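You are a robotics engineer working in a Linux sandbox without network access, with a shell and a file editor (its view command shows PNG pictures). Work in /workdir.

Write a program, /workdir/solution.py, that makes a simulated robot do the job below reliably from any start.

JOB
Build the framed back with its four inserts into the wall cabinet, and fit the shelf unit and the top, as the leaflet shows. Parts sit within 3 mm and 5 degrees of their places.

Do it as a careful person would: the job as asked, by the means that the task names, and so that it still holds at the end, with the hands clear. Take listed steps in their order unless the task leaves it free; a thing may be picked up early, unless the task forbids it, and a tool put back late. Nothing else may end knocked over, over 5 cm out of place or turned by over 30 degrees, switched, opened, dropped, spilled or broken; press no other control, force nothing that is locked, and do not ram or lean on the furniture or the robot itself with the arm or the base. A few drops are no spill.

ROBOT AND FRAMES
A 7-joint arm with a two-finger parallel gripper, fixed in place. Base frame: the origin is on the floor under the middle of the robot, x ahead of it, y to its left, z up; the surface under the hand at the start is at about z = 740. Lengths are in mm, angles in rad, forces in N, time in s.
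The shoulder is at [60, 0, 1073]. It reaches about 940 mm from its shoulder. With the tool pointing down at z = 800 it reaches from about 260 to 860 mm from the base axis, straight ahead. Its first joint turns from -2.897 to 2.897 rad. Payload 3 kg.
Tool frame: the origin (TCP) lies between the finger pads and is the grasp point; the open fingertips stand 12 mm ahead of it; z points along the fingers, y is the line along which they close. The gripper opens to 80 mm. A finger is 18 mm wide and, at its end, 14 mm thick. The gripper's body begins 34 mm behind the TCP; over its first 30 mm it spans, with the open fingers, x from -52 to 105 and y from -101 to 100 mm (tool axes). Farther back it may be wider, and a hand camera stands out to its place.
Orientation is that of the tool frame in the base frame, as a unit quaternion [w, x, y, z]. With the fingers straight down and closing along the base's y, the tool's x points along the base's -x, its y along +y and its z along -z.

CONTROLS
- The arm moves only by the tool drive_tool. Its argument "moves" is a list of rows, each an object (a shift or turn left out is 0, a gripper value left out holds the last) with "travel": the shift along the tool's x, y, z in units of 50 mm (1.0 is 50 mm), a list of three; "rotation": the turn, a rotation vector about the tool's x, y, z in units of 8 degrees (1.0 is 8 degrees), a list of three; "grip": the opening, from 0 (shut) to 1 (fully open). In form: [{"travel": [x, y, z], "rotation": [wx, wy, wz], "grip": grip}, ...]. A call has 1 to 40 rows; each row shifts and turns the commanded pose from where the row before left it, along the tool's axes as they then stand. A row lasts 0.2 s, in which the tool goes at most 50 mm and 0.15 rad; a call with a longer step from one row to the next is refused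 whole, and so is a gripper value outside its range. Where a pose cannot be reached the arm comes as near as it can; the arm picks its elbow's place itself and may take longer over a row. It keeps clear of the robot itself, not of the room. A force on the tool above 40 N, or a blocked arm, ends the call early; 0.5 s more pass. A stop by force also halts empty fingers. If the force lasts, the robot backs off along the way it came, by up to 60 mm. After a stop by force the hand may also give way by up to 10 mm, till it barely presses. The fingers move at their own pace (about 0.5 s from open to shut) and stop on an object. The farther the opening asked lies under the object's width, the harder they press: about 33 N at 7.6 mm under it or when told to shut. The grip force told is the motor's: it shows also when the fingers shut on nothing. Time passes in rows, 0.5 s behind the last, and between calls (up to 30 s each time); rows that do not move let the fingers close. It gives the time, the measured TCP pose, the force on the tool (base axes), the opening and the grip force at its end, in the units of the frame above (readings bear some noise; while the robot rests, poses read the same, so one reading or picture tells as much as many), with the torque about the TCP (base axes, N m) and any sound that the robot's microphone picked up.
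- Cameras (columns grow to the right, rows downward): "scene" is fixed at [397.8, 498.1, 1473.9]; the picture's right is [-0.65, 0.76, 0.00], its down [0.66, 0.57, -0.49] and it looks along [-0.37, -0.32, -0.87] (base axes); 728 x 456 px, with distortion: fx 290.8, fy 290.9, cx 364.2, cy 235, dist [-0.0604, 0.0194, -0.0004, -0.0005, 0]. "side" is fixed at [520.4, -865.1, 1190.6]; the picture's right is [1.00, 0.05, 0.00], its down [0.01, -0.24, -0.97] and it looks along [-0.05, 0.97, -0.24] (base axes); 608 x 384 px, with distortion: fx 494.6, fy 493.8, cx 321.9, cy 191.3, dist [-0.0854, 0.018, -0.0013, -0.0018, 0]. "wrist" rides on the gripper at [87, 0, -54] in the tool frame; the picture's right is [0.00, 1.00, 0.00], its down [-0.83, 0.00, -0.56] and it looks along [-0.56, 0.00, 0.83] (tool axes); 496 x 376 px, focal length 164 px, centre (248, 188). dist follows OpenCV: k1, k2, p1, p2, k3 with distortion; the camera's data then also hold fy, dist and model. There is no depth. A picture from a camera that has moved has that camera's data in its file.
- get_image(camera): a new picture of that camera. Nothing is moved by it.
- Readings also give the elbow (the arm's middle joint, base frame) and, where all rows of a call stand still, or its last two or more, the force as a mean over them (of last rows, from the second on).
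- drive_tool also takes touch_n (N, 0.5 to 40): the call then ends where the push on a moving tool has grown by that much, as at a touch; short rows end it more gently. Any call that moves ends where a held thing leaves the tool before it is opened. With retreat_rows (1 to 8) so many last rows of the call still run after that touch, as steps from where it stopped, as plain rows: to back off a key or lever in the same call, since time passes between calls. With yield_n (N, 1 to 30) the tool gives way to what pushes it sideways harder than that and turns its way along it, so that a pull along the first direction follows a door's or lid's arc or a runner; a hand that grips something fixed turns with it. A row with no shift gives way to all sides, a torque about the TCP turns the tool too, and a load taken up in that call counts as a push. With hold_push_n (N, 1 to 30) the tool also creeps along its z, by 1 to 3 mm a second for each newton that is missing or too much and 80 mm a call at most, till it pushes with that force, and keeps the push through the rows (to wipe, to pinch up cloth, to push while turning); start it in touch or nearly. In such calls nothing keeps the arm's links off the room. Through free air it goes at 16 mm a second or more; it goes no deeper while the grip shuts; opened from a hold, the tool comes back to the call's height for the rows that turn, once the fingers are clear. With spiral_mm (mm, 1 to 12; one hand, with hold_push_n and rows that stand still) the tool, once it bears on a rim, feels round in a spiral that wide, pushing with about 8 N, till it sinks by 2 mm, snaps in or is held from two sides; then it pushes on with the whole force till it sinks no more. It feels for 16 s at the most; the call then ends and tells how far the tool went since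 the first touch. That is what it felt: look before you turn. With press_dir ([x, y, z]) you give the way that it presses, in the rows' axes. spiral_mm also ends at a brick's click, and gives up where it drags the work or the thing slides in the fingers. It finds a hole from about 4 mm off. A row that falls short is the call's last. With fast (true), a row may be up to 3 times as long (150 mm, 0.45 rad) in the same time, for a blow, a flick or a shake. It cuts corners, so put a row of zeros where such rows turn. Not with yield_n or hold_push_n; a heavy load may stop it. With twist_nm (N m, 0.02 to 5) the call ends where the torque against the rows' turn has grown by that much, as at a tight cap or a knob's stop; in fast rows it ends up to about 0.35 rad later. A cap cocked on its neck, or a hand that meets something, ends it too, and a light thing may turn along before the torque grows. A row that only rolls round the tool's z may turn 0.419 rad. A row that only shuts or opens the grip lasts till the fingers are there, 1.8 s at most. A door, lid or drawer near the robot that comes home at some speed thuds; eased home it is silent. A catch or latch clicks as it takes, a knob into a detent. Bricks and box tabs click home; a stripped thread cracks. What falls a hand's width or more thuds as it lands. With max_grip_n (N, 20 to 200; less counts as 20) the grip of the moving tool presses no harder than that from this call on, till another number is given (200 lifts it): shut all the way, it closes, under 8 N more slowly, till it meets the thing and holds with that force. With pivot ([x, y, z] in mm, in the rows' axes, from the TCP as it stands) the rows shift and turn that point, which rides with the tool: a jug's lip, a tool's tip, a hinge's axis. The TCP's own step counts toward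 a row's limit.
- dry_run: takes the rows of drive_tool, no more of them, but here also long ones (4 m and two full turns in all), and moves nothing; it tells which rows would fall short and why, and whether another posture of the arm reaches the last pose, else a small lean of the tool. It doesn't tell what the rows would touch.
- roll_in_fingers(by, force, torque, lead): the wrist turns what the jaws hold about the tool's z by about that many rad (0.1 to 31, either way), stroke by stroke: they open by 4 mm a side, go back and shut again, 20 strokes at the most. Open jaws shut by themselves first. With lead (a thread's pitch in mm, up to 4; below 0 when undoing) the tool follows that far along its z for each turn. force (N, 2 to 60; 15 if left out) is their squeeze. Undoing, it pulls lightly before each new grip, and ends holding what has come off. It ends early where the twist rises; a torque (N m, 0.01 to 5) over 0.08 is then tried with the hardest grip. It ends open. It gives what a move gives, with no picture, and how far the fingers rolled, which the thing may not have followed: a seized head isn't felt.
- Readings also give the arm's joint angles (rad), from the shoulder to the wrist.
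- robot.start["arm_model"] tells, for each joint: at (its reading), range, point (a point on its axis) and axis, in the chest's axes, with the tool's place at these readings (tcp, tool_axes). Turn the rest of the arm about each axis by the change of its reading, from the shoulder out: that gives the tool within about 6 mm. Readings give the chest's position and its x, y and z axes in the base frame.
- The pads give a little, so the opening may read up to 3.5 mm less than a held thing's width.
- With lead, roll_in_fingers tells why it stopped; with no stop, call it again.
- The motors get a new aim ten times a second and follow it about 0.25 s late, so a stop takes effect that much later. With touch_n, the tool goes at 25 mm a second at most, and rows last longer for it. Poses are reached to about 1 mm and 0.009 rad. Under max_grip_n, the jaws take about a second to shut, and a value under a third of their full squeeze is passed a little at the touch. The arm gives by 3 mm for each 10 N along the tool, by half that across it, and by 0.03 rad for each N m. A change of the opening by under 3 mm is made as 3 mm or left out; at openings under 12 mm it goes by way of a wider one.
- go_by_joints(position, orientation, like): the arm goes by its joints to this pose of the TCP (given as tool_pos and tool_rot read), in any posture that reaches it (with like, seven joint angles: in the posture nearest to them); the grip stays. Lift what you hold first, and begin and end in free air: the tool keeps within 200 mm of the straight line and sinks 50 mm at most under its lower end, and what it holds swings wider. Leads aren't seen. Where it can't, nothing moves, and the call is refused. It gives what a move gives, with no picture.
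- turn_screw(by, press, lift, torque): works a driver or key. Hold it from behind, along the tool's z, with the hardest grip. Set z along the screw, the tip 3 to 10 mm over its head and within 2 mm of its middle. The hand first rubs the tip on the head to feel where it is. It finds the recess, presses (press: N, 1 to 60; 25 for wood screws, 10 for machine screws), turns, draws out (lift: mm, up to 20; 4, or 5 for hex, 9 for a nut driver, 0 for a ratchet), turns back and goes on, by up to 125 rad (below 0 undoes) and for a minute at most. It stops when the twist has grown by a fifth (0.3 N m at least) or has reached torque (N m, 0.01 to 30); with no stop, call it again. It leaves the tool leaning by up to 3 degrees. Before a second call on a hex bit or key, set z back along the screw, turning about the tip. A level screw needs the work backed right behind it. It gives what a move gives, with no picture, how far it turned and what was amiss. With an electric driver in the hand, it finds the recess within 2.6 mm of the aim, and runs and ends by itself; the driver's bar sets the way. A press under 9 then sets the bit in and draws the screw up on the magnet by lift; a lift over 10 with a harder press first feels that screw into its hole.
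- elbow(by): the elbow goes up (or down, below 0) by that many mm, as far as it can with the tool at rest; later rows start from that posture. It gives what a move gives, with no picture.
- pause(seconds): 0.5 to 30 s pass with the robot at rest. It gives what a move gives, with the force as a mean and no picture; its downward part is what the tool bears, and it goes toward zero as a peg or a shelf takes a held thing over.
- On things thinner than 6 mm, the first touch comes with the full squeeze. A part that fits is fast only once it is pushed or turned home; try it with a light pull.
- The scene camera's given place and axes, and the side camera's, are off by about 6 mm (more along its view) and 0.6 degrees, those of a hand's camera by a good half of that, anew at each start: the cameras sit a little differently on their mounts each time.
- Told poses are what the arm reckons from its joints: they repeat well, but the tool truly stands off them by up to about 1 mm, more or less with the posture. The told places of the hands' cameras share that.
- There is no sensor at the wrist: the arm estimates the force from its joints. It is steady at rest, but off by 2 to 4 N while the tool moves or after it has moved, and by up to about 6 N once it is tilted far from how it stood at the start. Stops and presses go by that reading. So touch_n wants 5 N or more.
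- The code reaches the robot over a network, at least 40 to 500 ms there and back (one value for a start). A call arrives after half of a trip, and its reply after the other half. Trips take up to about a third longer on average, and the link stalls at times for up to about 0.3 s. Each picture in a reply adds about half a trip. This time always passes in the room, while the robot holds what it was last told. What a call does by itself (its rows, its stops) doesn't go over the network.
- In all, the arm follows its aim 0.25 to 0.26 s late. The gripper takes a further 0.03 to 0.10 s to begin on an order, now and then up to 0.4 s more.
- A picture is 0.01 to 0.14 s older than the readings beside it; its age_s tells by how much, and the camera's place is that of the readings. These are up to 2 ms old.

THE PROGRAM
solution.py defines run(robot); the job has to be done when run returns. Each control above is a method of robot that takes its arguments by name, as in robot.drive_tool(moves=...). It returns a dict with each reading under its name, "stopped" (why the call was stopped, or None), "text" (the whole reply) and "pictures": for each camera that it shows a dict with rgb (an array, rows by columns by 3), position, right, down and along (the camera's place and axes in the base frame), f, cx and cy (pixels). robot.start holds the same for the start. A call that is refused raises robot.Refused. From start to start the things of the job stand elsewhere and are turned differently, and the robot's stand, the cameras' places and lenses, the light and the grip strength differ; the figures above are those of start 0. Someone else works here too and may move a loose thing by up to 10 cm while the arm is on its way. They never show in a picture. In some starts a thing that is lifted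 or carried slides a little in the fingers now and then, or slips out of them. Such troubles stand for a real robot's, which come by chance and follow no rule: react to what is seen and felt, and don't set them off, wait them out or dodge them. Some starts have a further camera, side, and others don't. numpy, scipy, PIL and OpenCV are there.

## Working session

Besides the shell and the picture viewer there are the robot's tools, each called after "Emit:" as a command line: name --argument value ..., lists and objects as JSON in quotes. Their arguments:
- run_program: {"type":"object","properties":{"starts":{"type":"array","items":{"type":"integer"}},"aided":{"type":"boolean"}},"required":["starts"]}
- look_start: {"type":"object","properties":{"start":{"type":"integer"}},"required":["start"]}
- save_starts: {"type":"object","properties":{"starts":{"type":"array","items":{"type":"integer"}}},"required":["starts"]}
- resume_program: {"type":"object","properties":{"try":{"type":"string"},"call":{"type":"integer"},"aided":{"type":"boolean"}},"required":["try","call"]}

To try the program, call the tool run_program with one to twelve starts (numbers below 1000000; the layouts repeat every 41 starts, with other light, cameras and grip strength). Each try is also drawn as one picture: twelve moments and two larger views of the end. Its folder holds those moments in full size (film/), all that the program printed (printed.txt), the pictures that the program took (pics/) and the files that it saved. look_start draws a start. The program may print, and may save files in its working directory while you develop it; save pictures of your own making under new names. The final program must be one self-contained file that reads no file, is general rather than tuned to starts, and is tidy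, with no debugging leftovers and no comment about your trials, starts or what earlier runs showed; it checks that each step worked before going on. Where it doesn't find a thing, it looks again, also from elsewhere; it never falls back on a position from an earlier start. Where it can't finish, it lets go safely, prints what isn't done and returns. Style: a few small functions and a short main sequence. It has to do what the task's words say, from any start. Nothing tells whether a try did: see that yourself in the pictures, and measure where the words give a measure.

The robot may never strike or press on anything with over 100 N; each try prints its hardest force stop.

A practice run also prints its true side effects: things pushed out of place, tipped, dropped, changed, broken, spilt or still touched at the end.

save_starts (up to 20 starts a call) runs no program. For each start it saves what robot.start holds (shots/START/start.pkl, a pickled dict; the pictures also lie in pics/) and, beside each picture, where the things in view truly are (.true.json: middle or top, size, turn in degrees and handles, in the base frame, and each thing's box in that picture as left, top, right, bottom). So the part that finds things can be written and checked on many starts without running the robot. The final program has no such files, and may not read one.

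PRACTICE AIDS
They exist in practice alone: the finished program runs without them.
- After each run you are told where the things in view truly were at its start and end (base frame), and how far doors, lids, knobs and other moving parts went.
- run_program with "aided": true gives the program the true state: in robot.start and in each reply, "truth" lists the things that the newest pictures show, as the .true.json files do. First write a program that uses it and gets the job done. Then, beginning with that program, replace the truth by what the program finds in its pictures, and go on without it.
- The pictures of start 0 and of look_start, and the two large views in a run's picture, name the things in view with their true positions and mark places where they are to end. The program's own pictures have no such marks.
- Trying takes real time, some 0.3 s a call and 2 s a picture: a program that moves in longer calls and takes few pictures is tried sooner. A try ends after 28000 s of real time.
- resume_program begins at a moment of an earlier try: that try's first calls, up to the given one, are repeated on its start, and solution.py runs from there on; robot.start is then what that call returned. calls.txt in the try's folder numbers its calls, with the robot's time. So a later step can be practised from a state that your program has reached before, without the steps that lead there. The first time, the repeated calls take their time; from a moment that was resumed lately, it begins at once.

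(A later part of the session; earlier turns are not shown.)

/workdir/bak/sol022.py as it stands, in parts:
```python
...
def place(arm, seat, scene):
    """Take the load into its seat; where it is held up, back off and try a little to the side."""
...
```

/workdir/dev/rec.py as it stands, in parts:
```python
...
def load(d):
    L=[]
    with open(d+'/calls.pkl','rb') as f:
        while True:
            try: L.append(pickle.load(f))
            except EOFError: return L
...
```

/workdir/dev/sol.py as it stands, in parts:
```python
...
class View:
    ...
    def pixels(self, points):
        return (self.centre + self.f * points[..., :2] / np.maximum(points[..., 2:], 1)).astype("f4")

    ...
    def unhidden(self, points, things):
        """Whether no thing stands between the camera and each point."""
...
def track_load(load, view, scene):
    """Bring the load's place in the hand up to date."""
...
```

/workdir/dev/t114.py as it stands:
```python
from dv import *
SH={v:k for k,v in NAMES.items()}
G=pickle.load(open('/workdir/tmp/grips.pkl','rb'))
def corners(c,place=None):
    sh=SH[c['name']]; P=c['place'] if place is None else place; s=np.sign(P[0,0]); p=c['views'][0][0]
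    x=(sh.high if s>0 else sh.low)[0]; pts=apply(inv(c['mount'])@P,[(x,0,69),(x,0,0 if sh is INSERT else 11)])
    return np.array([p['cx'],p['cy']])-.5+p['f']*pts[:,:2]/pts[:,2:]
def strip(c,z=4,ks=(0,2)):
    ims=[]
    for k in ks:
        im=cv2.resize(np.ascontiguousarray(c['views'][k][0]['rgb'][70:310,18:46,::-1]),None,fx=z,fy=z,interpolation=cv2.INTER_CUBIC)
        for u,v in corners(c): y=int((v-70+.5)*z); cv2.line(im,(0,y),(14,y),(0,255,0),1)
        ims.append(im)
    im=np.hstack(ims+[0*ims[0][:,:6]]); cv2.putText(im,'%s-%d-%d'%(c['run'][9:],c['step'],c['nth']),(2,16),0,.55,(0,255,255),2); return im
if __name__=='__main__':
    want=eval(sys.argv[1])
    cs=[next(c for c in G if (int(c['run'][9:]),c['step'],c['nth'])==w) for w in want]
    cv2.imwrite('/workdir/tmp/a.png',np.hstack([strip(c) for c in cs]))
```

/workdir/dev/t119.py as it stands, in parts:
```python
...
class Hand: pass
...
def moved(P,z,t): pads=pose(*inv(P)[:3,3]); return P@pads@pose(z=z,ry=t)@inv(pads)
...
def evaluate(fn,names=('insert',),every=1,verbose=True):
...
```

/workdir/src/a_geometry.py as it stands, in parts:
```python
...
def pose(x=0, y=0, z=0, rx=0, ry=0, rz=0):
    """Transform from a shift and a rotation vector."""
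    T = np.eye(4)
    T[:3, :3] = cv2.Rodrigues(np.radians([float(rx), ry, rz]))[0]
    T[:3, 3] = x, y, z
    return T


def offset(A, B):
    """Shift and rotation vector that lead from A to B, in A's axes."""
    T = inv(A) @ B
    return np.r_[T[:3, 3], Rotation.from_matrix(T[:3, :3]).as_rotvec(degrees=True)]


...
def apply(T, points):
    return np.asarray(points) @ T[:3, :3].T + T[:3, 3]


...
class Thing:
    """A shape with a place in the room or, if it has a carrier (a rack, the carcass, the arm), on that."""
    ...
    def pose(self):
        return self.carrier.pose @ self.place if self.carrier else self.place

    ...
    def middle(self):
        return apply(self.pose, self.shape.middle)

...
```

```bash
cd /workdir && cat dev/t121.py dev/t122.py; cat dev/brief.sh; cat dev/use.sh; cat dev/final.sh; ls runs | tail -30; df -h . | tail -1
```

```text
from t119 import *
def terms(load,views,slips):
    shape, view, pads = load.shape, views[-1], pose(*inv(load.place)[:3, 3])
    i = (shape.axis == 1) & (shape.points[:, 0] * load.place[0, 0] > -20)
    upper = shape.points[i, 2] > shape.middle[2]
    M=np.tile(np.eye(4),(len(slips),1,1)); M[:,:3,:3]=Rotation.from_euler('y',slips[:,1:],degrees=True).as_matrix(); M[:,2,3]=slips[:,0]
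    places = load.place @ pads @ M @ inv(pads)
    points = shape.points[i] @ places[:, :3, :3].transpose(0, 2, 1) + places[:, None, :3, 3]
    u = view.pixels(apply(inv(view.mount), points)); E=[]
    for v in views:
        image = cv2.blur(np.log(v.image + 20), (3, 1))
        fine = cv2.filter2D(image, -1, np.array([-1, -1, -1, 5, 6, 0, -6, -5, 1, 1, 1])[:, None] / 12)
        step = norm(cv2.remap(fine, u, None, cv2.INTER_CUBIC), axis=2)
        red = cv2.remap(cv2.filter2D(cv2.blur(v.redness,(3,1)), -1, np.array([-1,-1,-1,0,1,1,1])[:, None] / 3),u,None,cv2.INTER_CUBIC)
        E.append((step[:,upper].mean(1),red[:,~upper].mean(1)))
    return places,u[:,upper,1].mean(1),u[:,~upper,1].mean(1),*np.min(E,0)
def widthev(load,views,places):
    view=views[-1]; shape=load.shape
    rows=np.arange(100,300,3.); cam=inv(view.mount)@places
    eye=inv(cam)[:,:3,3]; ray=np.c_[0*rows,(rows-view.centre[1])/view.f,1+0*rows]@cam[:,:3,:3]
    t=(shape.hull[0][::2]-eye[:,None,::2,None])/ray[:,:,::2,None]; enter,leave=t.min(3).max(2),t.max(3).min(2); hit=enter<leave
    ev=0
    for v in views:
        g=norm(cv2.Sobel(cv2.blur(v.image,(1,3)),-1,1,0,ksize=1),axis=2)
        both=[v.centre[0]+v.f*(y-eye[:,1,None]-ray[...,1]*enter)/cam[:,0,1,None]/enter for y in (-2,2)]
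        best=0
        for dx in (-1,-.5,0,.5,1):
            best=np.maximum(best,np.sqrt(np.prod([cv2.remap(g,(b+dx).astype('f4'),(rows+0*b).astype('f4'),cv2.INTER_CUBIC).clip(0) for b in both],0)))
        best=best*hit; ev=ev+(best/(best.max(0)+5)).sum(1)/hit.sum(1).clip(1)/len(views)
    return ev
if __name__=='__main__':
  R=[]
  slips=np.array(list(itertools.product(np.arange(-28,18,.25),np.arange(-16,16,.2))))
  for c in [c for c in G if c['name']=='insert'][::2]:
    key=(c['run'][9:],c['step'],c['nth'])
    if c['nth']>1 and key not in TRUE: continue
    vs=[mk(c,k) for k in range(2)]; h=Hand(); h.pose=vs[1].tool; L=Thing(INSERT,moved(c['place'],*TRUE.get(key,(0,0))),h)
    with contextlib.redirect_stdout(io.StringIO()): sol.track_load(L,vs[1],[])
    P,rt,rb,top,bot=terms(L,vs,slips); k0=np.argmin(abs(slips).sum(1)); kb=bot.argmax()
    fam=np.flatnonzero(abs(rb-rb[k0])<.25); w=widthev(L,vs,P[fam]); near=abs(rt[fam]-rt[k0])<3; far=abs(rt[fam]-rt[k0])>6; vis=rt[fam]<306
    R.append((rb[kb]-rb[k0],bot[kb],bot[abs(rb-rb[kb])>4].max(),slips[fam[w.argmax()],0],w.max()-w[near].max(),top[fam[near]].max(),top[fam[far&vis]].max(initial=0),rt[k0]))
  R=np.array(R)
  for n,k in zip('brow bpeak bsecond zwidth wloss toptrue topfalse rt'.split(),R.T): print(n,np.percentile(k,[0,3,10,25,50,75,90,97,100]))
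  print((R[:,5]<R[:,6]).mean())
from t121 import *
slips=np.array(list(itertools.product(np.arange(-28,18,.25),np.arange(-16,16,.2))))
D=[]
for c in [c for c in G if c['name']=='insert']:
    key=(c['run'][9:],c['step'],c['nth'])
    if c['nth']>1 and key not in TRUE: continue
    vs=[mk(c,k) for k in range(2)]; h=Hand(); h.pose=vs[1].tool; L=Thing(INSERT,moved(c['place'],*TRUE.get(key,(0,0))),h)
    with contextlib.redirect_stdout(io.StringIO()): sol.track_load(L,vs[1],[])
    P,rt,rb,top,bot=terms(L,vs,slips); k0=np.argmin(abs(slips).sum(1)); fam=np.flatnonzero(abs(rb-rb[k0])<.15); fam=fam[np.argsort(rt[fam])]
    s=np.sign(L.place[0,0]); pts=np.array([(57.5*s,y,69) for y in (-1.2,-.6,0,.6,1.2)])@P[fam][:,:3,:3].transpose(0,2,1)+P[fam][:,None,:3,3]
    D.append(dict(key=key,im=[v.image[:330,218:278] for v in vs],u=vs[1].pixels(apply(inv(vs[1].mount),pts))-np.float32([218,0]),slips=slips[fam],rt=rt[fam],r0=rt[k0],top=top[fam],w=widthev(L,vs,P[fam]),db=rb[bot.argmax()]-rb[k0]))
pickle.dump(D,open('/workdir/tmp/tops.pkl','wb'))
print(len(D),[(d['key'],round(d['db'],1)) for d in D if abs(d['db'])>1.6])
F=[]
for d in D:
    ok=d['rt']<306
    if d['r0']<304 and abs((r:=d['rt'][ok][d['top'][ok].argmax()])-d['r0'])>4: F.append((round(d['r0']),round(r)))
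print(len(F),sorted(F))
#!/bin/sh
# one line per step
for r in "$@"; do echo "== $r"; awk '
/^STEP/ {if(l)print l; l=$2" "$3}
/^   hold/ {match($0,/[0-9.]+ \[/); l=l" c"substr($0,RSTART,RLENGTH-2)}
/^   shift/ {l=l" SHIFT "$2}
/RETRY/ {l=l" R"h}
/^   end/ {h=$NF}
/STOP/ {split($0,a,"["); split(a[3],b," "); if(b[3]+0>1.3) l=l" s"int(b[3])}
/^   slip/ {if($NF+0>=0.08) {x=$0; gsub(/ +/," ",x); l=l x}}
/^   travel/ {if($2<22) l=l" T"$2}
/^   seen/ {l=l" | "$2}
/^!|^Not done|Traceback|REFUSED/ {x=$0; gsub(/  +/," ",x); l=l" "x}
END {print l}' /workdir/runs/$r/log.txt; done
#!/bin/sh
# use.sh 'RESUME=...' 'STOP=3' ... : writes the dev solution.py
cd /workdir/dev; ./build.sh; cp wrapper.py ../solution.py; for a in "$@"; do echo "$a" >> ../solution.py; done
#!/bin/sh
# writes the self-contained solution.py
cd /workdir/dev; ./build.sh
python - <<'P'
import re
s=open('/workdir/dev/sol.py').read()
s=''.join(l for l in s.splitlines(True) if not re.match(r' *print\("(   |! )',l) and not l.rstrip().endswith('# dev'))
s=re.sub(r'\n{4,}','\n\n\n',s).rstrip()+'\n'
open('/workdir/solution.py','w').write(s)
P
python -m py_compile /workdir/solution.py; python -m pyflakes /workdir/solution.py 2>/dev/null; grep -c "" /workdir/solution.py; grep -n "print(" /workdir/solution.py
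043_start431
043_start432
043_start433
043_start434
043_start435
043_start436
044_start437
044_start438
044_start439
044_start440
044_start441
044_start442
044_start443
044_start444
044_start445
044_start446
044_start447
044_start448
045_start447
045_start451
045_start452
045_start453
045_start456
045_start457
045_start459
045_start461
045_start466
045_start478
045_start519
045_start560
/dev/vda        252G   20G   62G  25% /
```

```bash
cd /workdir/dev && cat > t123.py <<'E'
import pickle,numpy as np,cv2
from numpy.linalg import norm
D=pickle.load(open('/workdir/tmp/tops.pkl','rb'))
print(len(D)); print(np.percentile([d['r0'] for d in D],[0,5,25,50,75,95,100]))
# picture strips: rows 200..325 with true row marked
sel=D[::6][:36]
T=[]
for d in sel:
    im=d['im'][1][200:330,15:45].astype('u1').copy(); im=(255*(im/255.)**.6).astype('u1')
    im=cv2.resize(im,None,fx=3,fy=4,interpolation=cv2.INTER_CUBIC); y=int((d['r0']-200+.5)*4); im[y-1:y+1,:10]=(0,255,0)
    ok=d['rt']<306; y=int((d['rt'][ok][d['top'][ok].argmax()]-200+.5)*4); im[y-1:y+1,-10:]=(255,0,255)
    T.append(im)
im=np.vstack([np.hstack(T[k:k+18]) for k in (0,18)])
cv2.imwrite('/workdir/tmp/a.png',im[...,::-1])
E
python3 t123.py
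```

```text
244
[123.6628418  203.7506134  218.3851738  246.13459778 266.907341
 298.68669128 334.79425049]
```

View /workdir/tmp/a.png

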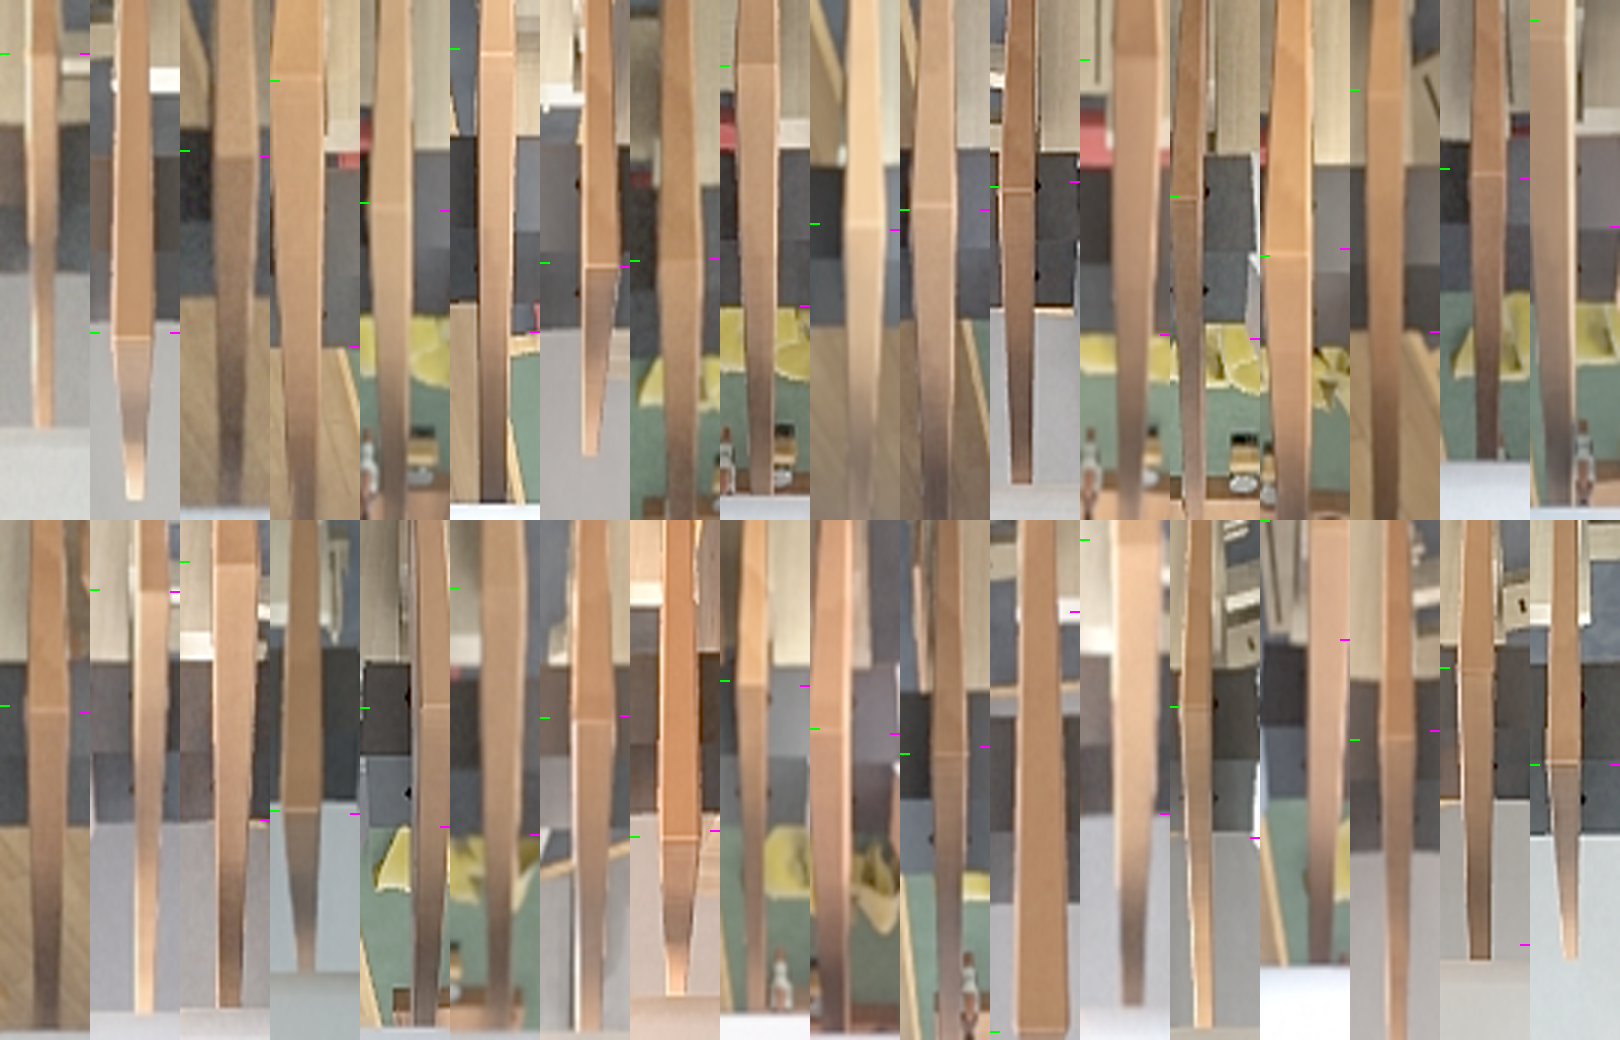

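```bash
cd /workdir/dev && cat > t124.py <<'E'
import pickle,numpy as np,cv2,itertools
from numpy.linalg import norm
D=[d for d in pickle.load(open('/workdir/tmp/tops.pkl','rb')) if d['r0']<300]
K1=np.array([-1,-1,-1,5,6,0,-6,-5,1,1,1])/12
K2=np.array([-1,-1,1,2,1,-1,-1])/4
K3=np.array([-1,0,2,0,-1])/2
K4=np.array([-1,-1,0,3,3,0,-3,-3,0,1,1])/6
def ev(d,off=20,bl=3,cols=slice(0,5),agg='mean',ridge=0,K=K1,R=K2,views='min',lin=False):
    E=[]
    for im in d['im']:
        image=np.log(im+off); image=cv2.blur(image,(bl,1))
        u=np.ascontiguousarray(d['u'][:,cols]).astype('f4')
        s=cv2.remap(cv2.filter2D(image,-1,K[:,None]),u,None,cv2.INTER_CUBIC)
        r=cv2.remap(cv2.filter2D(image.mean(2),-1,R[:,None]),u,None,cv2.INTER_CUBIC)
        if agg=='vec': e=norm(s.mean(1),axis=1)+ridge*r.mean(1).clip(0)
        elif agg=='med': e=norm(np.median(s,1),axis=1)+ridge*np.median(r,1).clip(0)
        else: e=getattr(np,agg)(norm(s,axis=2)+ridge*r.clip(0),1)
        E.append(e)
    return getattr(np,views)(E,0)
def test(**kw):
    bad=0; ratio=[]
    for d in D:
        e=ev(d,**kw); ok=d['rt']<306; near=abs(d['rt']-d['r0'])<4.5
        t,f=e[ok&near].max(),e[ok&~near].max(); ratio.append(t/f)
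    ratio=np.array(ratio); return (ratio<1).sum(),(ratio<1.3).sum(),np.median(ratio).round(2)
if __name__=='__main__':
  print(len(D)); R=[]
  for off,bl,cols,agg,ridge,R_ in itertools.product((20,100),(1,3),(slice(0,5),slice(1,4)),('mean','min','vec','med'),(0,1.5,3),('K2','K3')):
    if not ridge and R_=='K3': continue
    R.append((test(off=off,bl=bl,cols=cols,agg=agg,ridge=ridge,R=eval(R_)),off,bl,cols.start,agg,ridge,R_))
  R.sort(key=lambda r:r[0][0]+r[0][1]); print(*R[:15],'...',*R[-3:],sep='\n'); print(test())
E
python3 t124.py
```

```text
234Traceback (most recent call last):
  File "/workdir/dev/t124.py", line 30, in <module>
    R.append((test(off=off,bl=bl,cols=cols,agg=agg,ridge=ridge,R=eval(R_)),off,bl,cols.start,agg,ridge,R_))
              ~~~~^^^^^^^^^^^^^^^^^^^^^^^^^^^^^^^^^^^^^^^^^^^^^^^^^^^^^^^^
  File "/workdir/dev/t124.py", line 24, in test
    t,f=e[ok&near].max(),e[ok&~near].max(); ratio.append(t/f)
                         ~~~~~~~~~~~~~~~^^
    return umr_maximum(a, axis, None, out, keepdims, initial, where)
ValueError: zero-size array to reduction operation maximum which has no identity
```

```bash
cd /workdir/dev && sed -i "s/if d\['r0'\]<300\]/if 150<d['r0']<300 and len(d['rt'])>30]/; s/e\[ok&~near\].max()/e[ok\&~near].max(initial=1e-3)/" t124.py && python3 t124.py
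```

```text
233
((np.int64(7), np.int64(11), np.float32(4.58)), 20, 1, 0, 'min', 3, 'K3')
((np.int64(8), np.int64(13), np.float32(4.69)), 20, 3, 0, 'min', 3, 'K3')
((np.int64(8), np.int64(13), np.float32(4.82)), 100, 1, 0, 'min', 3, 'K3')
((np.int64(8), np.int64(14), np.float32(3.88)), 20, 3, 0, 'min', 1.5, 'K3')
((np.int64(8), np.int64(14), np.float32(3.85)), 100, 1, 0, 'min', 1.5, 'K3')
((np.int64(8), np.int64(14), np.float32(4.75)), 100, 3, 0, 'min', 3, 'K3')
((np.int64(7), np.int64(17), np.float32(3.74)), 20, 1, 0, 'min', 1.5, 'K3')
((np.int64(8), np.int64(16), np.float32(4.05)), 100, 3, 0, 'min', 1.5, 'K3')
((np.int64(13), np.int64(19), np.float32(3.59)), 100, 3, 0, 'min', 0, 'K2')
((np.int64(13), np.int64(21), np.float32(3.91)), 20, 3, 1, 'min', 3, 'K3')
((np.int64(14), np.int64(20), np.float32(3.31)), 100, 3, 0, 'min', 1.5, 'K2')
((np.int64(13), np.int64(21), np.float32(4.17)), 100, 3, 1, 'min', 3, 'K3')
((np.int64(15), np.int64(20), np.float32(3.58)), 20, 3, 0, 'min', 0, 'K2')
((np.int64(15), np.int64(20), np.float32(3.22)), 20, 3, 0, 'min', 1.5, 'K2')
((np.int64(14), np.int64(22), np.float32(3.86)), 20, 1, 1, 'min', 3, 'K3')
...
((np.int64(79), np.int64(111), np.float32(1.33)), 100, 1, 0, 'mean', 0, 'K2')
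((np.int64(88), np.int64(114), np.float32(1.32)), 20, 1, 0, 'mean', 1.5, 'K2')
((np.int64(85), np.int64(119), np.float32(1.24)), 20, 1, 0, 'mean', 0, 'K2')
(np.int64(75), np.int64(111), np.float32(1.43))
```

```bash
cd /workdir/dev && cat > t125.py <<'E'
from t119 import *
def make(wb=1.0,wz=.003,wt=.008,up=.006,ridge=3,st=(1.3,1.2),pr=0,pre=False,bl=1,k=.15,agg='min',redk=1,wide=1,upw=.7,gainb=1):
  def slipped2(load, views, scene, slide, pivot, proof):
    if pre: sol.track_load(load,views[-1],[])
    shape, view, pads = load.shape, views[-1], pose(*inv(load.place)[:3, 3])
    i = (shape.axis == 1) & (abs(shape.points[:, 1]) < 5.2) & (shape.points[:, 0] * load.place[0, 0] > -20)
    i[i] = view.unhidden(apply(load.pose, shape.points[i] + 0.03 * shape.outward[i]), [load])
    ends=[shape.points[i&(shape.edge==e)][[0,-1]] for e in np.unique(shape.edge[i])]
    if not ends: return load.place
    E=np.array([np.linspace(*e,5) for e in ends]); E=E.mean(1,keepdims=True)+(E-E.mean(1,keepdims=True))*wide
    upper = E[:, 0, 2] > shape.middle[2]
    if upper.all() or not upper.any():
        return load.place
    slips = np.array(list(itertools.product(np.arange(-slide, upw * slide + .8, 0.25), np.linspace(-pivot, pivot, min(10 * pivot, 120) + 1))))
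    M=np.tile(np.eye(4),(len(slips),1,1)); M[:,:3,:3]=Rotation.from_euler('y',slips[:,1:],degrees=True).as_matrix(); M[:,2,3]=slips[:,0]
    places = load.place @ pads @ M @ inv(pads)
    points = E.reshape(-1,3) @ places[:, :3, :3].transpose(0, 2, 1) + places[:, None, :3, 3]
    u, evidence = view.pixels(apply(inv(view.mount), points)), 1
    for v in views:
        image = cv2.blur(np.log(v.image + 20), (bl, 1))
        fine = cv2.filter2D(image, -1, np.array([-1, -1, -1, 5, 6, 0, -6, -5, 1, 1, 1])[:, None] / 12)
        step = norm(cv2.remap(fine, u, None, cv2.INTER_CUBIC), axis=2)
        r=cv2.filter2D(image.mean(2), -1, np.array([-1,0,2,0,-1])[:, None] / 2)
        step=step+ridge*cv2.remap(r,u,None,cv2.INTER_CUBIC).clip(0)*upper.repeat(5)
        step=step.reshape(len(u),-1,5); step=np.where(upper,getattr(step,agg)(2),step.mean(2))
        if shape is INSERT and redk:
            red = cv2.filter2D(cv2.blur(v.redness,(3,1)), -1, np.array([-1,-1,-1,0,1,1,1])[:, None] / 3)
            red=cv2.remap(red, u, None, cv2.INTER_CUBIC).reshape(len(u),-1,5).mean(2).clip(0)
            step = np.where(upper, step, np.minimum(step, red)**2*2 if redk==1 else red**2*2 if redk==2 else np.minimum(step,red))
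        evidence = np.minimum(evidence, step / (step + k))
    evidence = np.where((u[:, ::5, 1] < FREE_ROWS + 8), evidence, 0.25)
    top, bottom = evidence[:, upper].mean(1), evidence[:, ~upper].mean(1)
    wbb=wb if shape is INSERT else .5
    merit = top + bottom*wbb - abs(slips) @ (wz, wt) - up*slips[:,0].clip(0)
    best, still = merit.argmax(), (abs(slips) <= st).all(1)
    seen = top + bottom * wbb*(shape is INSERT)*gainb
    gain = seen[best] - seen[still].max()
    return places[best] if gain > proof+pr else load.place
  return slipped2
if __name__=='__main__':
    for kw in eval(sys.argv[2]):
        print(kw); t=time.time(); evaluate(make(**kw),eval(sys.argv[1]),2,int(sys.argv[3])); print(round(time.time()-t),'s',flush=True)
E
(python3 t125.py "('insert',)" "[dict(),dict(pre=True)]" 1 > ../tmp/o1.txt 2>&1 &
python3 t125.py "('insert',)" "[dict(wide=1.25,pre=True),dict(wide=1.25,pre=True,redk=3)]" 1 > ../tmp/o2.txt 2>&1; wait); cat ../tmp/o1.txt ../tmp/o2.txt
```

```text
{}
still 131 x>1.6: 0  x>3: 0  z>3: 2 median [0. 0.]
real 10 x>1.6: 2  x>3: 1  z>3: 2 median [0.33 0.65]
synth 131 x>1.6: 2  x>3: 2  z>3: 13 median [0.17 1.01]
('still', ('269', 9, 1), array([1.5, 3.1]))
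('still', ('325', 4, 1), array([ 0.6, 12.3]))
('real', ('325', 5, 1), array([5.8, 6.5]))
('real', ('447', 10, 1), array([2.1, 7.6]))
23 s
{'pre': True}
still 131 x>1.6: 0  x>3: 0  z>3: 2 median [0. 0.]
real 10 x>1.6: 2  x>3: 1  z>3: 2 median [0.3  0.65]
synth 131 x>1.6: 2  x>3: 2  z>3: 12 median [0.18 0.98]
('still', ('269', 9, 1), array([1.5, 3.1]))
('still', ('325', 4, 1), array([ 0.6, 12.3]))
('real', ('325', 5, 1), array([5.8, 6.5]))
('real', ('447', 10, 1), array([2.1, 7.6]))
27 s
{'wide': 1.25, 'pre': True}
still 131 x>1.6: 0  x>3: 0  z>3: 2 median [0. 0.]
real 10 x>1.6: 1  x>3: 1  z>3: 2 median [0.2  0.89]
synth 131 x>1.6: 1  x>3: 1  z>3: 10 median [0.17 1.01]
('still', ('269', 9, 1), array([1.5, 3.1]))
('still', ('281', 4, 1), array([0. , 2.4]))
('still', ('325', 4, 1), array([ 1.1, 13.5]))
('real', ('325', 5, 1), array([5.8, 6.5]))
('real', ('447', 10, 1), array([ 1.5, 18.1]))
27 s
{'wide': 1.25, 'pre': True, 'redk': 3}
still 131 x>1.6: 0  x>3: 0  z>3: 2 median [0. 0.]
real 10 x>1.6: 2  x>3: 1  z>3: 2 median [0.2  0.89]
synth 131 x>1.6: 1  x>3: 1  z>3: 10 median [0.19 1.02]
('still', ('269', 9, 1), array([1.5, 3.1]))
('still', ('281', 4, 1), array([0. , 2.4]))
('still', ('325', 4, 1), array([ 0.6, 12.3]))
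('real', ('325', 5, 1), array([5.8, 6.5]))
('real', ('447', 10, 1), array([1.9, 9.8]))
27 s
```

```bash
cd /workdir/dev && cat > t126.py <<'E'
from t125 import *
keys=eval(sys.argv[1]); fn=make(pre=True,wide=1.25); T=[]
for c in G:
    key=(c['run'][9:],c['step'],c['nth'])
    if key in keys:
        vs=[mk(c,k) for k in range(4)]; h=Hand(); h.pose=vs[1].tool; L=Thing(SH[c['name']],c['place'],h)
        with contextlib.redirect_stdout(io.StringIO()): P=fn(L,vs[:2],[],26,12,.12)
        pads=pose(*inv(c['place'])[:3,3]); print(key,offset(c['place']@pads,P@pads).round(1),offset(DOWN,inv(c['place'])).round(0),c['retries'])
        for v in vs:
            im=(255*(v.image[80:330,218:278]/255)**.6).astype('u1'); im=cv2.resize(im,None,fx=1.6,fy=4,interpolation=cv2.INTER_CUBIC)
            for Q,col,x in ((c['place'],(0,255,0),0),(P,(255,0,255),86),(moved(c['place'],*TRUE.get(key,(0,0))),(0,255,255),12)):
                s=np.sign(Q[0,0]); u=v.pixels(apply(inv(v.mount)@Q,[(57.5*s,0,0),(57.5*s,0,69)]))
                for y in u[:,1]: y=int((y-80+.5)*4); im[max(y-1,0):max(y+1,0),x:x+10]=col
            T.append(im)
cv2.imwrite('/workdir/tmp/a.png',np.hstack(T)[...,::-1])
E
python3 t126.py "[('269',9,1),('325',4,1),('325',5,1),('447',10,1)]"; python3 t125.py "('insert',)" "[dict(wide=1.25,pre=True)]" 2
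```

```text
('269', 9, 1) [ 0.  -0.2 -0.  -0.2 -0.  -0. ] [ -15.   -0.  -46.  -19.   -0. -179.] 0
('325', 4, 1) [  0.    0.2 -12.    0.1  -0.6  -0. ] [ 30.   0. -58.   0. -12.   0.] 12
('325', 5, 1) [  0.   -0.2 -16.7   0.1   5.8   0.1] [ 30.   0. -58.   0. -12.   0.] 10
('447', 10, 1) [-0.   0.  -2.5 -0.  -1.4  0.1] [  15.    0.  -46.   19.    0. -179.] 0
{'wide': 1.25, 'pre': True}
still 131 x>1.6: 0  x>3: 0  z>3: 2 median [0. 0.]
real 10 x>1.6: 1  x>3: 1  z>3: 2 median [0.2  0.89]
synth 131 x>1.6: 1  x>3: 1  z>3: 10 median [0.17 1.01]
('still', ('269', 9, 1), array([1.5, 3.1]))
('synth', ('269', 9, 1), 22.9, 0.7, array([1. , 4.4]))
('still', ('281', 4, 1), array([0. , 2.4]))
('still', ('325', 4, 1), array([ 1.1, 13.5]))
('synth', ('325', 4, 1), 21.1, -0.1, array([ 9.4, 22.1]))
('synth', ('325', 4, 3), 17.6, 0.7, array([ 0.3, 17.9]))
('real', ('325', 5, 1), array([5.8, 6.5]))
('synth', ('411', 10, 2), 23.4, -0.1, array([ 0. , 23.4]))
('synth', ('412', 9, 3), 6.0, 0.5, array([0.4, 6.9]))
('synth', ('413', 9, 3), 13.3, 0.5, array([ 0.2, 13.4]))
('synth', ('435', 9, 5), 20.9, -0.1, array([ 0., 21.]))
('real', ('447', 10, 1), array([ 1.5, 18.1]))
29 s
```

View /workdir/tmp/a.png

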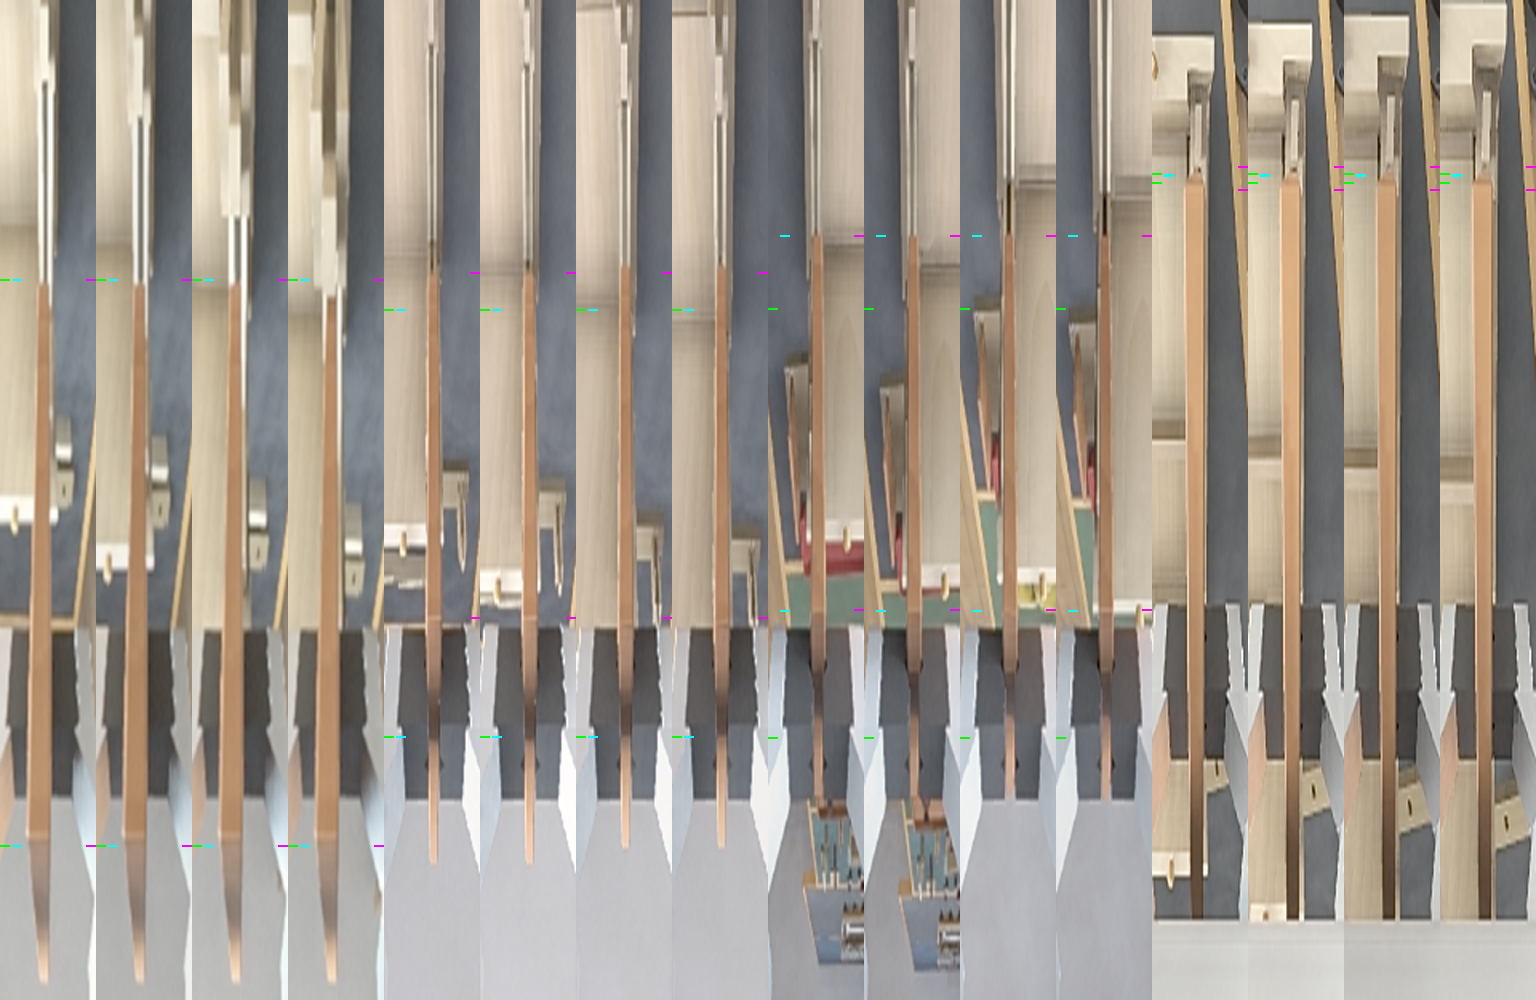

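```bash
cd /workdir/dev && sed -i "s/^TRUE={/TRUE={('325',4,1):(-12.3,-.6),/" t119.py && sed -i "s/seen = top + bottom \* wbb\*(shape is INSERT)\*gainb/seen = (top*gaint + bottom*gainb) if shape is INSERT else top/; s/gainb=1)/gainb=1,gaint=1)/" t125.py && 
(python3 t125.py "('insert',)" "[dict(wide=1.25,gaint=.3),dict(wide=1.1,gaint=.3,pre=True),dict(wide=1.25,gaint=.3,pre=True,wz=.0015),dict(wide=1.25,gaint=.3,pre=True,ridge=1.5,redk=3)]" 2 > ../tmp/o1.txt 2>&1 &
(python3 t119.py "('stile','muntin')"; python3 t125.py "('stile','muntin')" "[dict(wide=1,pre=True),dict(wide=1,agg='mean',ridge=0,bl=3)]" 2) > ../tmp/o2.txt 2>&1; wait); cat ../tmp/o1.txt ../tmp/o2.txt
```

```text
{'wide': 1.25, 'gaint': 0.3}
still 130 x>1.6: 0  x>3: 0  z>3: 1 median [0. 0.]
real 11 x>1.6: 0  x>3: 0  z>3: 1 median [0.16 0.54]
synth 130 x>1.6: 2  x>3: 2  z>3: 10 median [0.18 0.92]
('still', ('269', 9, 1), array([1.5, 3.1]))
('synth', ('325', 4, 3), 17.6, 0.7, array([ 0.3, 17.9]))
('synth', ('399', 9, 1), 12.5, -0.3, array([ 5.8, 15.6]))
('synth', ('411', 10, 2), 23.4, -0.1, array([ 0. , 23.4]))
('synth', ('412', 9, 3), 6.0, 0.5, array([0.4, 6.9]))
('synth', ('413', 9, 3), 13.3, 0.5, array([ 0.2, 13.4]))
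('synth', ('435', 9, 5), 20.9, -0.1, array([ 0., 21.]))
('real', ('447', 10, 1), array([ 1.5, 17.3]))
('synth', ('459', 5, 4), 8.6, 1.4, array([ 8.8, 17.7]))
25 s
{'wide': 1.1, 'gaint': 0.3, 'pre': True}
still 130 x>1.6: 0  x>3: 0  z>3: 1 median [0. 0.]
real 11 x>1.6: 0  x>3: 0  z>3: 1 median [0.21 0.49]
synth 130 x>1.6: 0  x>3: 0  z>3: 12 median [0.18 0.94]
('still', ('269', 9, 1), array([1.5, 3.1]))
('synth', ('269', 9, 1), 22.9, 0.7, array([1. , 4.4]))
('synth', ('325', 4, 3), 17.6, 0.7, array([ 0.3, 17.9]))
('synth', ('352', 4, 1), 2.9, -0.9, array([0.8, 4.2]))
('synth', ('411', 10, 2), 23.4, -0.1, array([ 0. , 23.4]))
('synth', ('412', 9, 3), 6.0, 0.5, array([0.4, 6.9]))
('synth', ('413', 9, 3), 13.3, 0.5, array([ 0.2, 13.4]))
('synth', ('425', 4, 1), 16.5, -0.7, array([1.1, 4.1]))
('synth', ('435', 9, 5), 20.9, -0.1, array([ 0., 21.]))
('real', ('447', 10, 1), array([ 1.5, 18.1]))
29 s
{'wide': 1.25, 'gaint': 0.3, 'pre': True, 'wz': 0.0015}
still 130 x>1.6: 0  x>3: 0  z>3: 1 median [0. 0.]
real 11 x>1.6: 0  x>3: 0  z>3: 1 median [0.21 0.54]
synth 130 x>1.6: 0  x>3: 0  z>3: 11 median [0.17 1.  ]
('still', ('269', 9, 1), array([1.5, 3.1]))
('synth', ('269', 9, 1), 22.9, 0.7, array([1. , 4.4]))
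('synth', ('325', 4, 3), 17.6, 0.7, array([ 0.3, 17.9]))
('synth', ('411', 10, 2), 23.4, -0.1, array([ 0. , 23.4]))
('synth', ('412', 9, 3), 6.0, 0.5, array([0.4, 6.9]))
('synth', ('413', 9, 3), 13.3, 0.5, array([ 0.2, 13.4]))
('synth', ('435', 9, 5), 20.9, -0.1, array([ 0., 21.]))
('real', ('447', 10, 1), array([ 1.5, 17.3]))
29 s
{'wide': 1.25, 'gaint': 0.3, 'pre': True, 'ridge': 1.5, 'redk': 3}
still 130 x>1.6: 0  x>3: 0  z>3: 1 median [0. 0.]
real 11 x>1.6: 1  x>3: 0  z>3: 1 median [0.11 0.51]
synth 130 x>1.6: 3  x>3: 1  z>3: 13 median [0.19 1.05]
('still', ('269', 9, 1), array([1.5, 3.1]))
('synth', ('325', 4, 3), 17.6, 0.7, array([ 0.3, 17.9]))
('synth', ('352', 4, 1), 2.9, -0.9, array([0.8, 4.2]))
('synth', ('373', 10, 1), 6.3, -4.4, array([ 2.7, 10.8]))
('synth', ('411', 10, 2), 23.4, -0.1, array([ 0. , 23.4]))
('synth', ('412', 9, 3), 6.0, 0.5, array([0.4, 6.9]))
('synth', ('413', 9, 3), 13.3, 0.5, array([ 0.2, 13.4]))
('synth', ('416', 10, 1), 5.6, -5.0, array([3.3, 9.4]))
('synth', ('435', 9, 5), 20.9, -0.1, array([ 0., 21.]))
('real', ('447', 10, 1), array([1.9, 9.3]))
29 s
still 144 x>1.6: 0  x>3: 0  z>3: 0 median [0. 0.]
real 5 x>1.6: 0  x>3: 0  z>3: 0 median [0. 0.]
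synth 144 x>1.6: 11  x>3: 5  z>3: 4 median [0.37 0.22]

{'wide': 1, 'pre': True}
still 144 x>1.6: 0  x>3: 0  z>3: 0 median [0. 0.]
real 5 x>1.6: 0  x>3: 0  z>3: 0 median [0.5 0.2]
synth 144 x>1.6: 31  x>3: 17  z>3: 42 median [0.6  0.69]
('synth', ('250', 3, 1), 15.3, 0.7, array([ 0.3, 15.3]))
('synth', ('257', 1, 1), 20.9, -0.2, array([ 0.3, 20.8]))
('synth', ('266', 1, 1), 12.7, -0.1, array([ 2.5, 11.8]))
('synth', ('267', 1, 1), 3.8, 0.9, array([2.2, 4.1]))
('synth', ('268', 1, 1), 10.9, -4.7, array([ 9.9, 10.3]))
('synth', ('291', 8, 1), 10.9, 1.5, array([ 0.8, 11. ]))
('synth', ('299', 2, 1), 2.2, -3.2, array([7.8, 1.8]))
('synth', ('299', 8, 1), 22.8, -0.0, array([ 0. , 22.8]))
('synth', ('305', 2, 1), 12.8, 0.4, array([ 0.7, 12.8]))
('synth', ('305', 8, 1), 21.4, 0.3, array([ 0.1, 21.4]))
('synth', ('307', 2, 1), 21.4, 0.6, array([ 1.1, 21.5]))
('synth', ('307', 8, 1), 20.9, -7.7, array([ 1.7, 21.1]))
('synth', ('321', 2, 1), 3.4, -1.9, array([4.5, 3.1]))
('synth', ('321', 8, 1), 22.1, -0.1, array([ 0. , 22.1]))
('synth', ('323', 8, 1), 17.6, 0.7, array([ 0.2, 17.6]))
('synth', ('325', 8, 1), 19.6, -2.2, array([ 0.6, 19.6]))
('synth', ('326', 2, 1), 3.4, 7.0, array([5.4, 1. ]))
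('synth', ('331', 1, 1), 12.7, 0.1, array([5.3, 1. ]))
('synth', ('345', 3, 1), 4.7, 0.4, array([0.4, 4.7]))
('synth', ('356', 2, 1), 14.4, 0.7, array([ 1.4, 14.6]))
('synth', ('356', 8, 1), 5.9, 1.4, array([1. , 5.9]))
('synth', ('357', 2, 1), 13.3, 1.7, array([4.8, 0.3]))
('synth', ('359', 2, 1), 15.4, 4.8, array([ 9.3, 16.8]))
('synth', ('361', 8, 1), 7.6, -1.5, array([1. , 7.6]))
('synth', ('367', 2, 1), 4.4, 3.8, array([8.8, 5.4]))
('synth', ('367', 8, 1), 18.0, -3.1, array([ 1., 18.]))
('synth', ('378', 1, 1), 22.1, -3.9, array([19.3,  0.9]))
('synth', ('388', 1, 1), 21.5, 0.2, array([ 0.4, 21.6]))
('synth', ('393', 1, 1), 15.7, -0.3, array([ 0.6, 15.7]))
('synth', ('399', 8, 1), 15.3, -3.6, array([ 1.4, 15.4]))
('synth', ('400', 8, 1), 10.8, -1.2, array([ 0.7, 10.8]))
('synth', ('402', 8, 1), 15.0, -4.3, array([ 1.8, 15.1]))
('synth', ('412', 1, 1), 19.1, -6.9, array([5. , 0.6]))
('synth', ('413', 1, 3), 15.1, 2.5, array([ 4.9, 15.7]))
('synth', ('413', 3, 1), 21.8, -1.1, array([ 0.3, 21.8]))
('synth', ('416', 3, 1), 9.8, 3.8, array([2.7, 9.9]))
('synth', ('420', 1, 1), 12.4, -0.1, array([ 0.3, 12.4]))
('synth', ('421', 8, 1), 6.0, 2.6, array([1.9, 6.1]))
('synth', ('426', 8, 1), 18.6, 3.6, array([ 1.1, 18.7]))
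('synth', ('428', 8, 1), 12.5, 0.4, array([ 0.2, 12.5]))
('synth', ('429', 2, 1), 11.2, 1.0, array([4.9, 0.2]))
('synth', ('433', 1, 2), 10.5, 0.3, array([4.5, 1. ]))
('synth', ('451', 1, 1), 15.1, -1.3, array([ 2.5, 14.9]))
('synth', ('451', 3, 1), 2.3, 3.3, array([3.2, 2.4]))
('synth', ('452', 1, 1), 7.3, -1.2, array([3.9, 0.8]))
('synth', ('453', 2, 1), 10.2, -0.5, array([ 1.2, 10.1]))
('synth', ('453', 8, 1), 15.7, -0.8, array([ 0.3, 15.7]))
('synth', ('456', 8, 2), 2.3, 3.2, array([2.7, 2.4]))
('synth', ('457', 8, 1), 6.7, -0.4, array([0.3, 6.7]))
('synth', ('459', 2, 1), 21.7, 6.9, array([11.9, 23.8]))
('synth', ('461', 2, 1), 12.0, -0.4, array([18.7,  1.7]))
('synth', ('466', 8, 1), 15.8, -3.7, array([ 1.5, 15.8]))
('synth', ('478', 2, 1), 17.5, 0.5, array([ 0.9, 17.6]))
('synth', ('519', 8, 1), 13.4, 0.1, array([ 0.1, 13.4]))
73 s
{'wide': 1, 'agg': 'mean', 'ridge': 0, 'bl': 3}
still 144 x>1.6: 0  x>3: 0  z>3: 0 median [0. 0.]
real 5 x>1.6: 1  x>3: 1  z>3: 1 median [0.   0.04]
synth 144 x>1.6: 26  x>3: 12  z>3: 15 median [0.51 0.28]
('synth', ('250', 3, 1), 15.3, 0.7, array([ 0.3, 15.3]))
('synth', ('276', 3, 1), 19.6, 4.0, array([3.4, 2.5]))
('synth', ('291', 8, 1), 10.9, 1.5, array([ 0.8, 11. ]))
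('synth', ('299', 2, 1), 2.2, -3.2, array([7.8, 1.8]))
('real', ('319', 2, 1), array([9.3, 8.3]))
('synth', ('321', 2, 1), 3.4, -1.9, array([4.5, 3.1]))
('synth', ('325', 2, 1), 6.3, 0.8, array([1.9, 6.5]))
('synth', ('326', 2, 1), 3.4, 7.0, array([16.6,  5.9]))
('synth', ('345', 3, 1), 4.7, 0.4, array([0.4, 4.7]))
('synth', ('367', 2, 1), 4.4, 3.8, array([8.8, 5.4]))
('synth', ('367', 8, 1), 18.0, -3.1, array([ 1., 18.]))
('synth', ('393', 1, 1), 15.7, -0.3, array([3.1, 7.7]))
('synth', ('399', 2, 1), 21.3, 1.2, array([5.1, 1.9]))
('synth', ('399', 8, 1), 15.3, -3.6, array([ 1.4, 15.4]))
('synth', ('402', 8, 1), 15.0, -4.3, array([ 1.8, 15.1]))
('synth', ('404', 8, 1), 21.3, -3.2, array([2.9, 3.8]))
('synth', ('416', 1, 1), 5.6, -5.0, array([4.2, 0.9]))
('synth', ('421', 8, 1), 6.0, 2.6, array([1.9, 6.1]))
('synth', ('424', 2, 1), 10.3, -4.6, array([6. , 0.8]))
('synth', ('429', 2, 1), 11.2, 1.0, array([4.9, 1.5]))
('synth', ('432', 1, 1), 12.3, 0.9, array([ 1.9, 12.5]))
('synth', ('451', 3, 1), 2.3, 3.3, array([3.2, 2.4]))
('synth', ('452', 1, 1), 7.3, -1.2, array([3.4, 0.7]))
('synth', ('456', 8, 2), 2.3, 3.2, array([2.7, 2.4]))
('synth', ('461', 2, 1), 12.0, -0.4, array([2.7, 0.1]))
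('synth', ('519', 2, 1), 10.3, 0.4, array([ 0.8, 10.4]))
60 s
```

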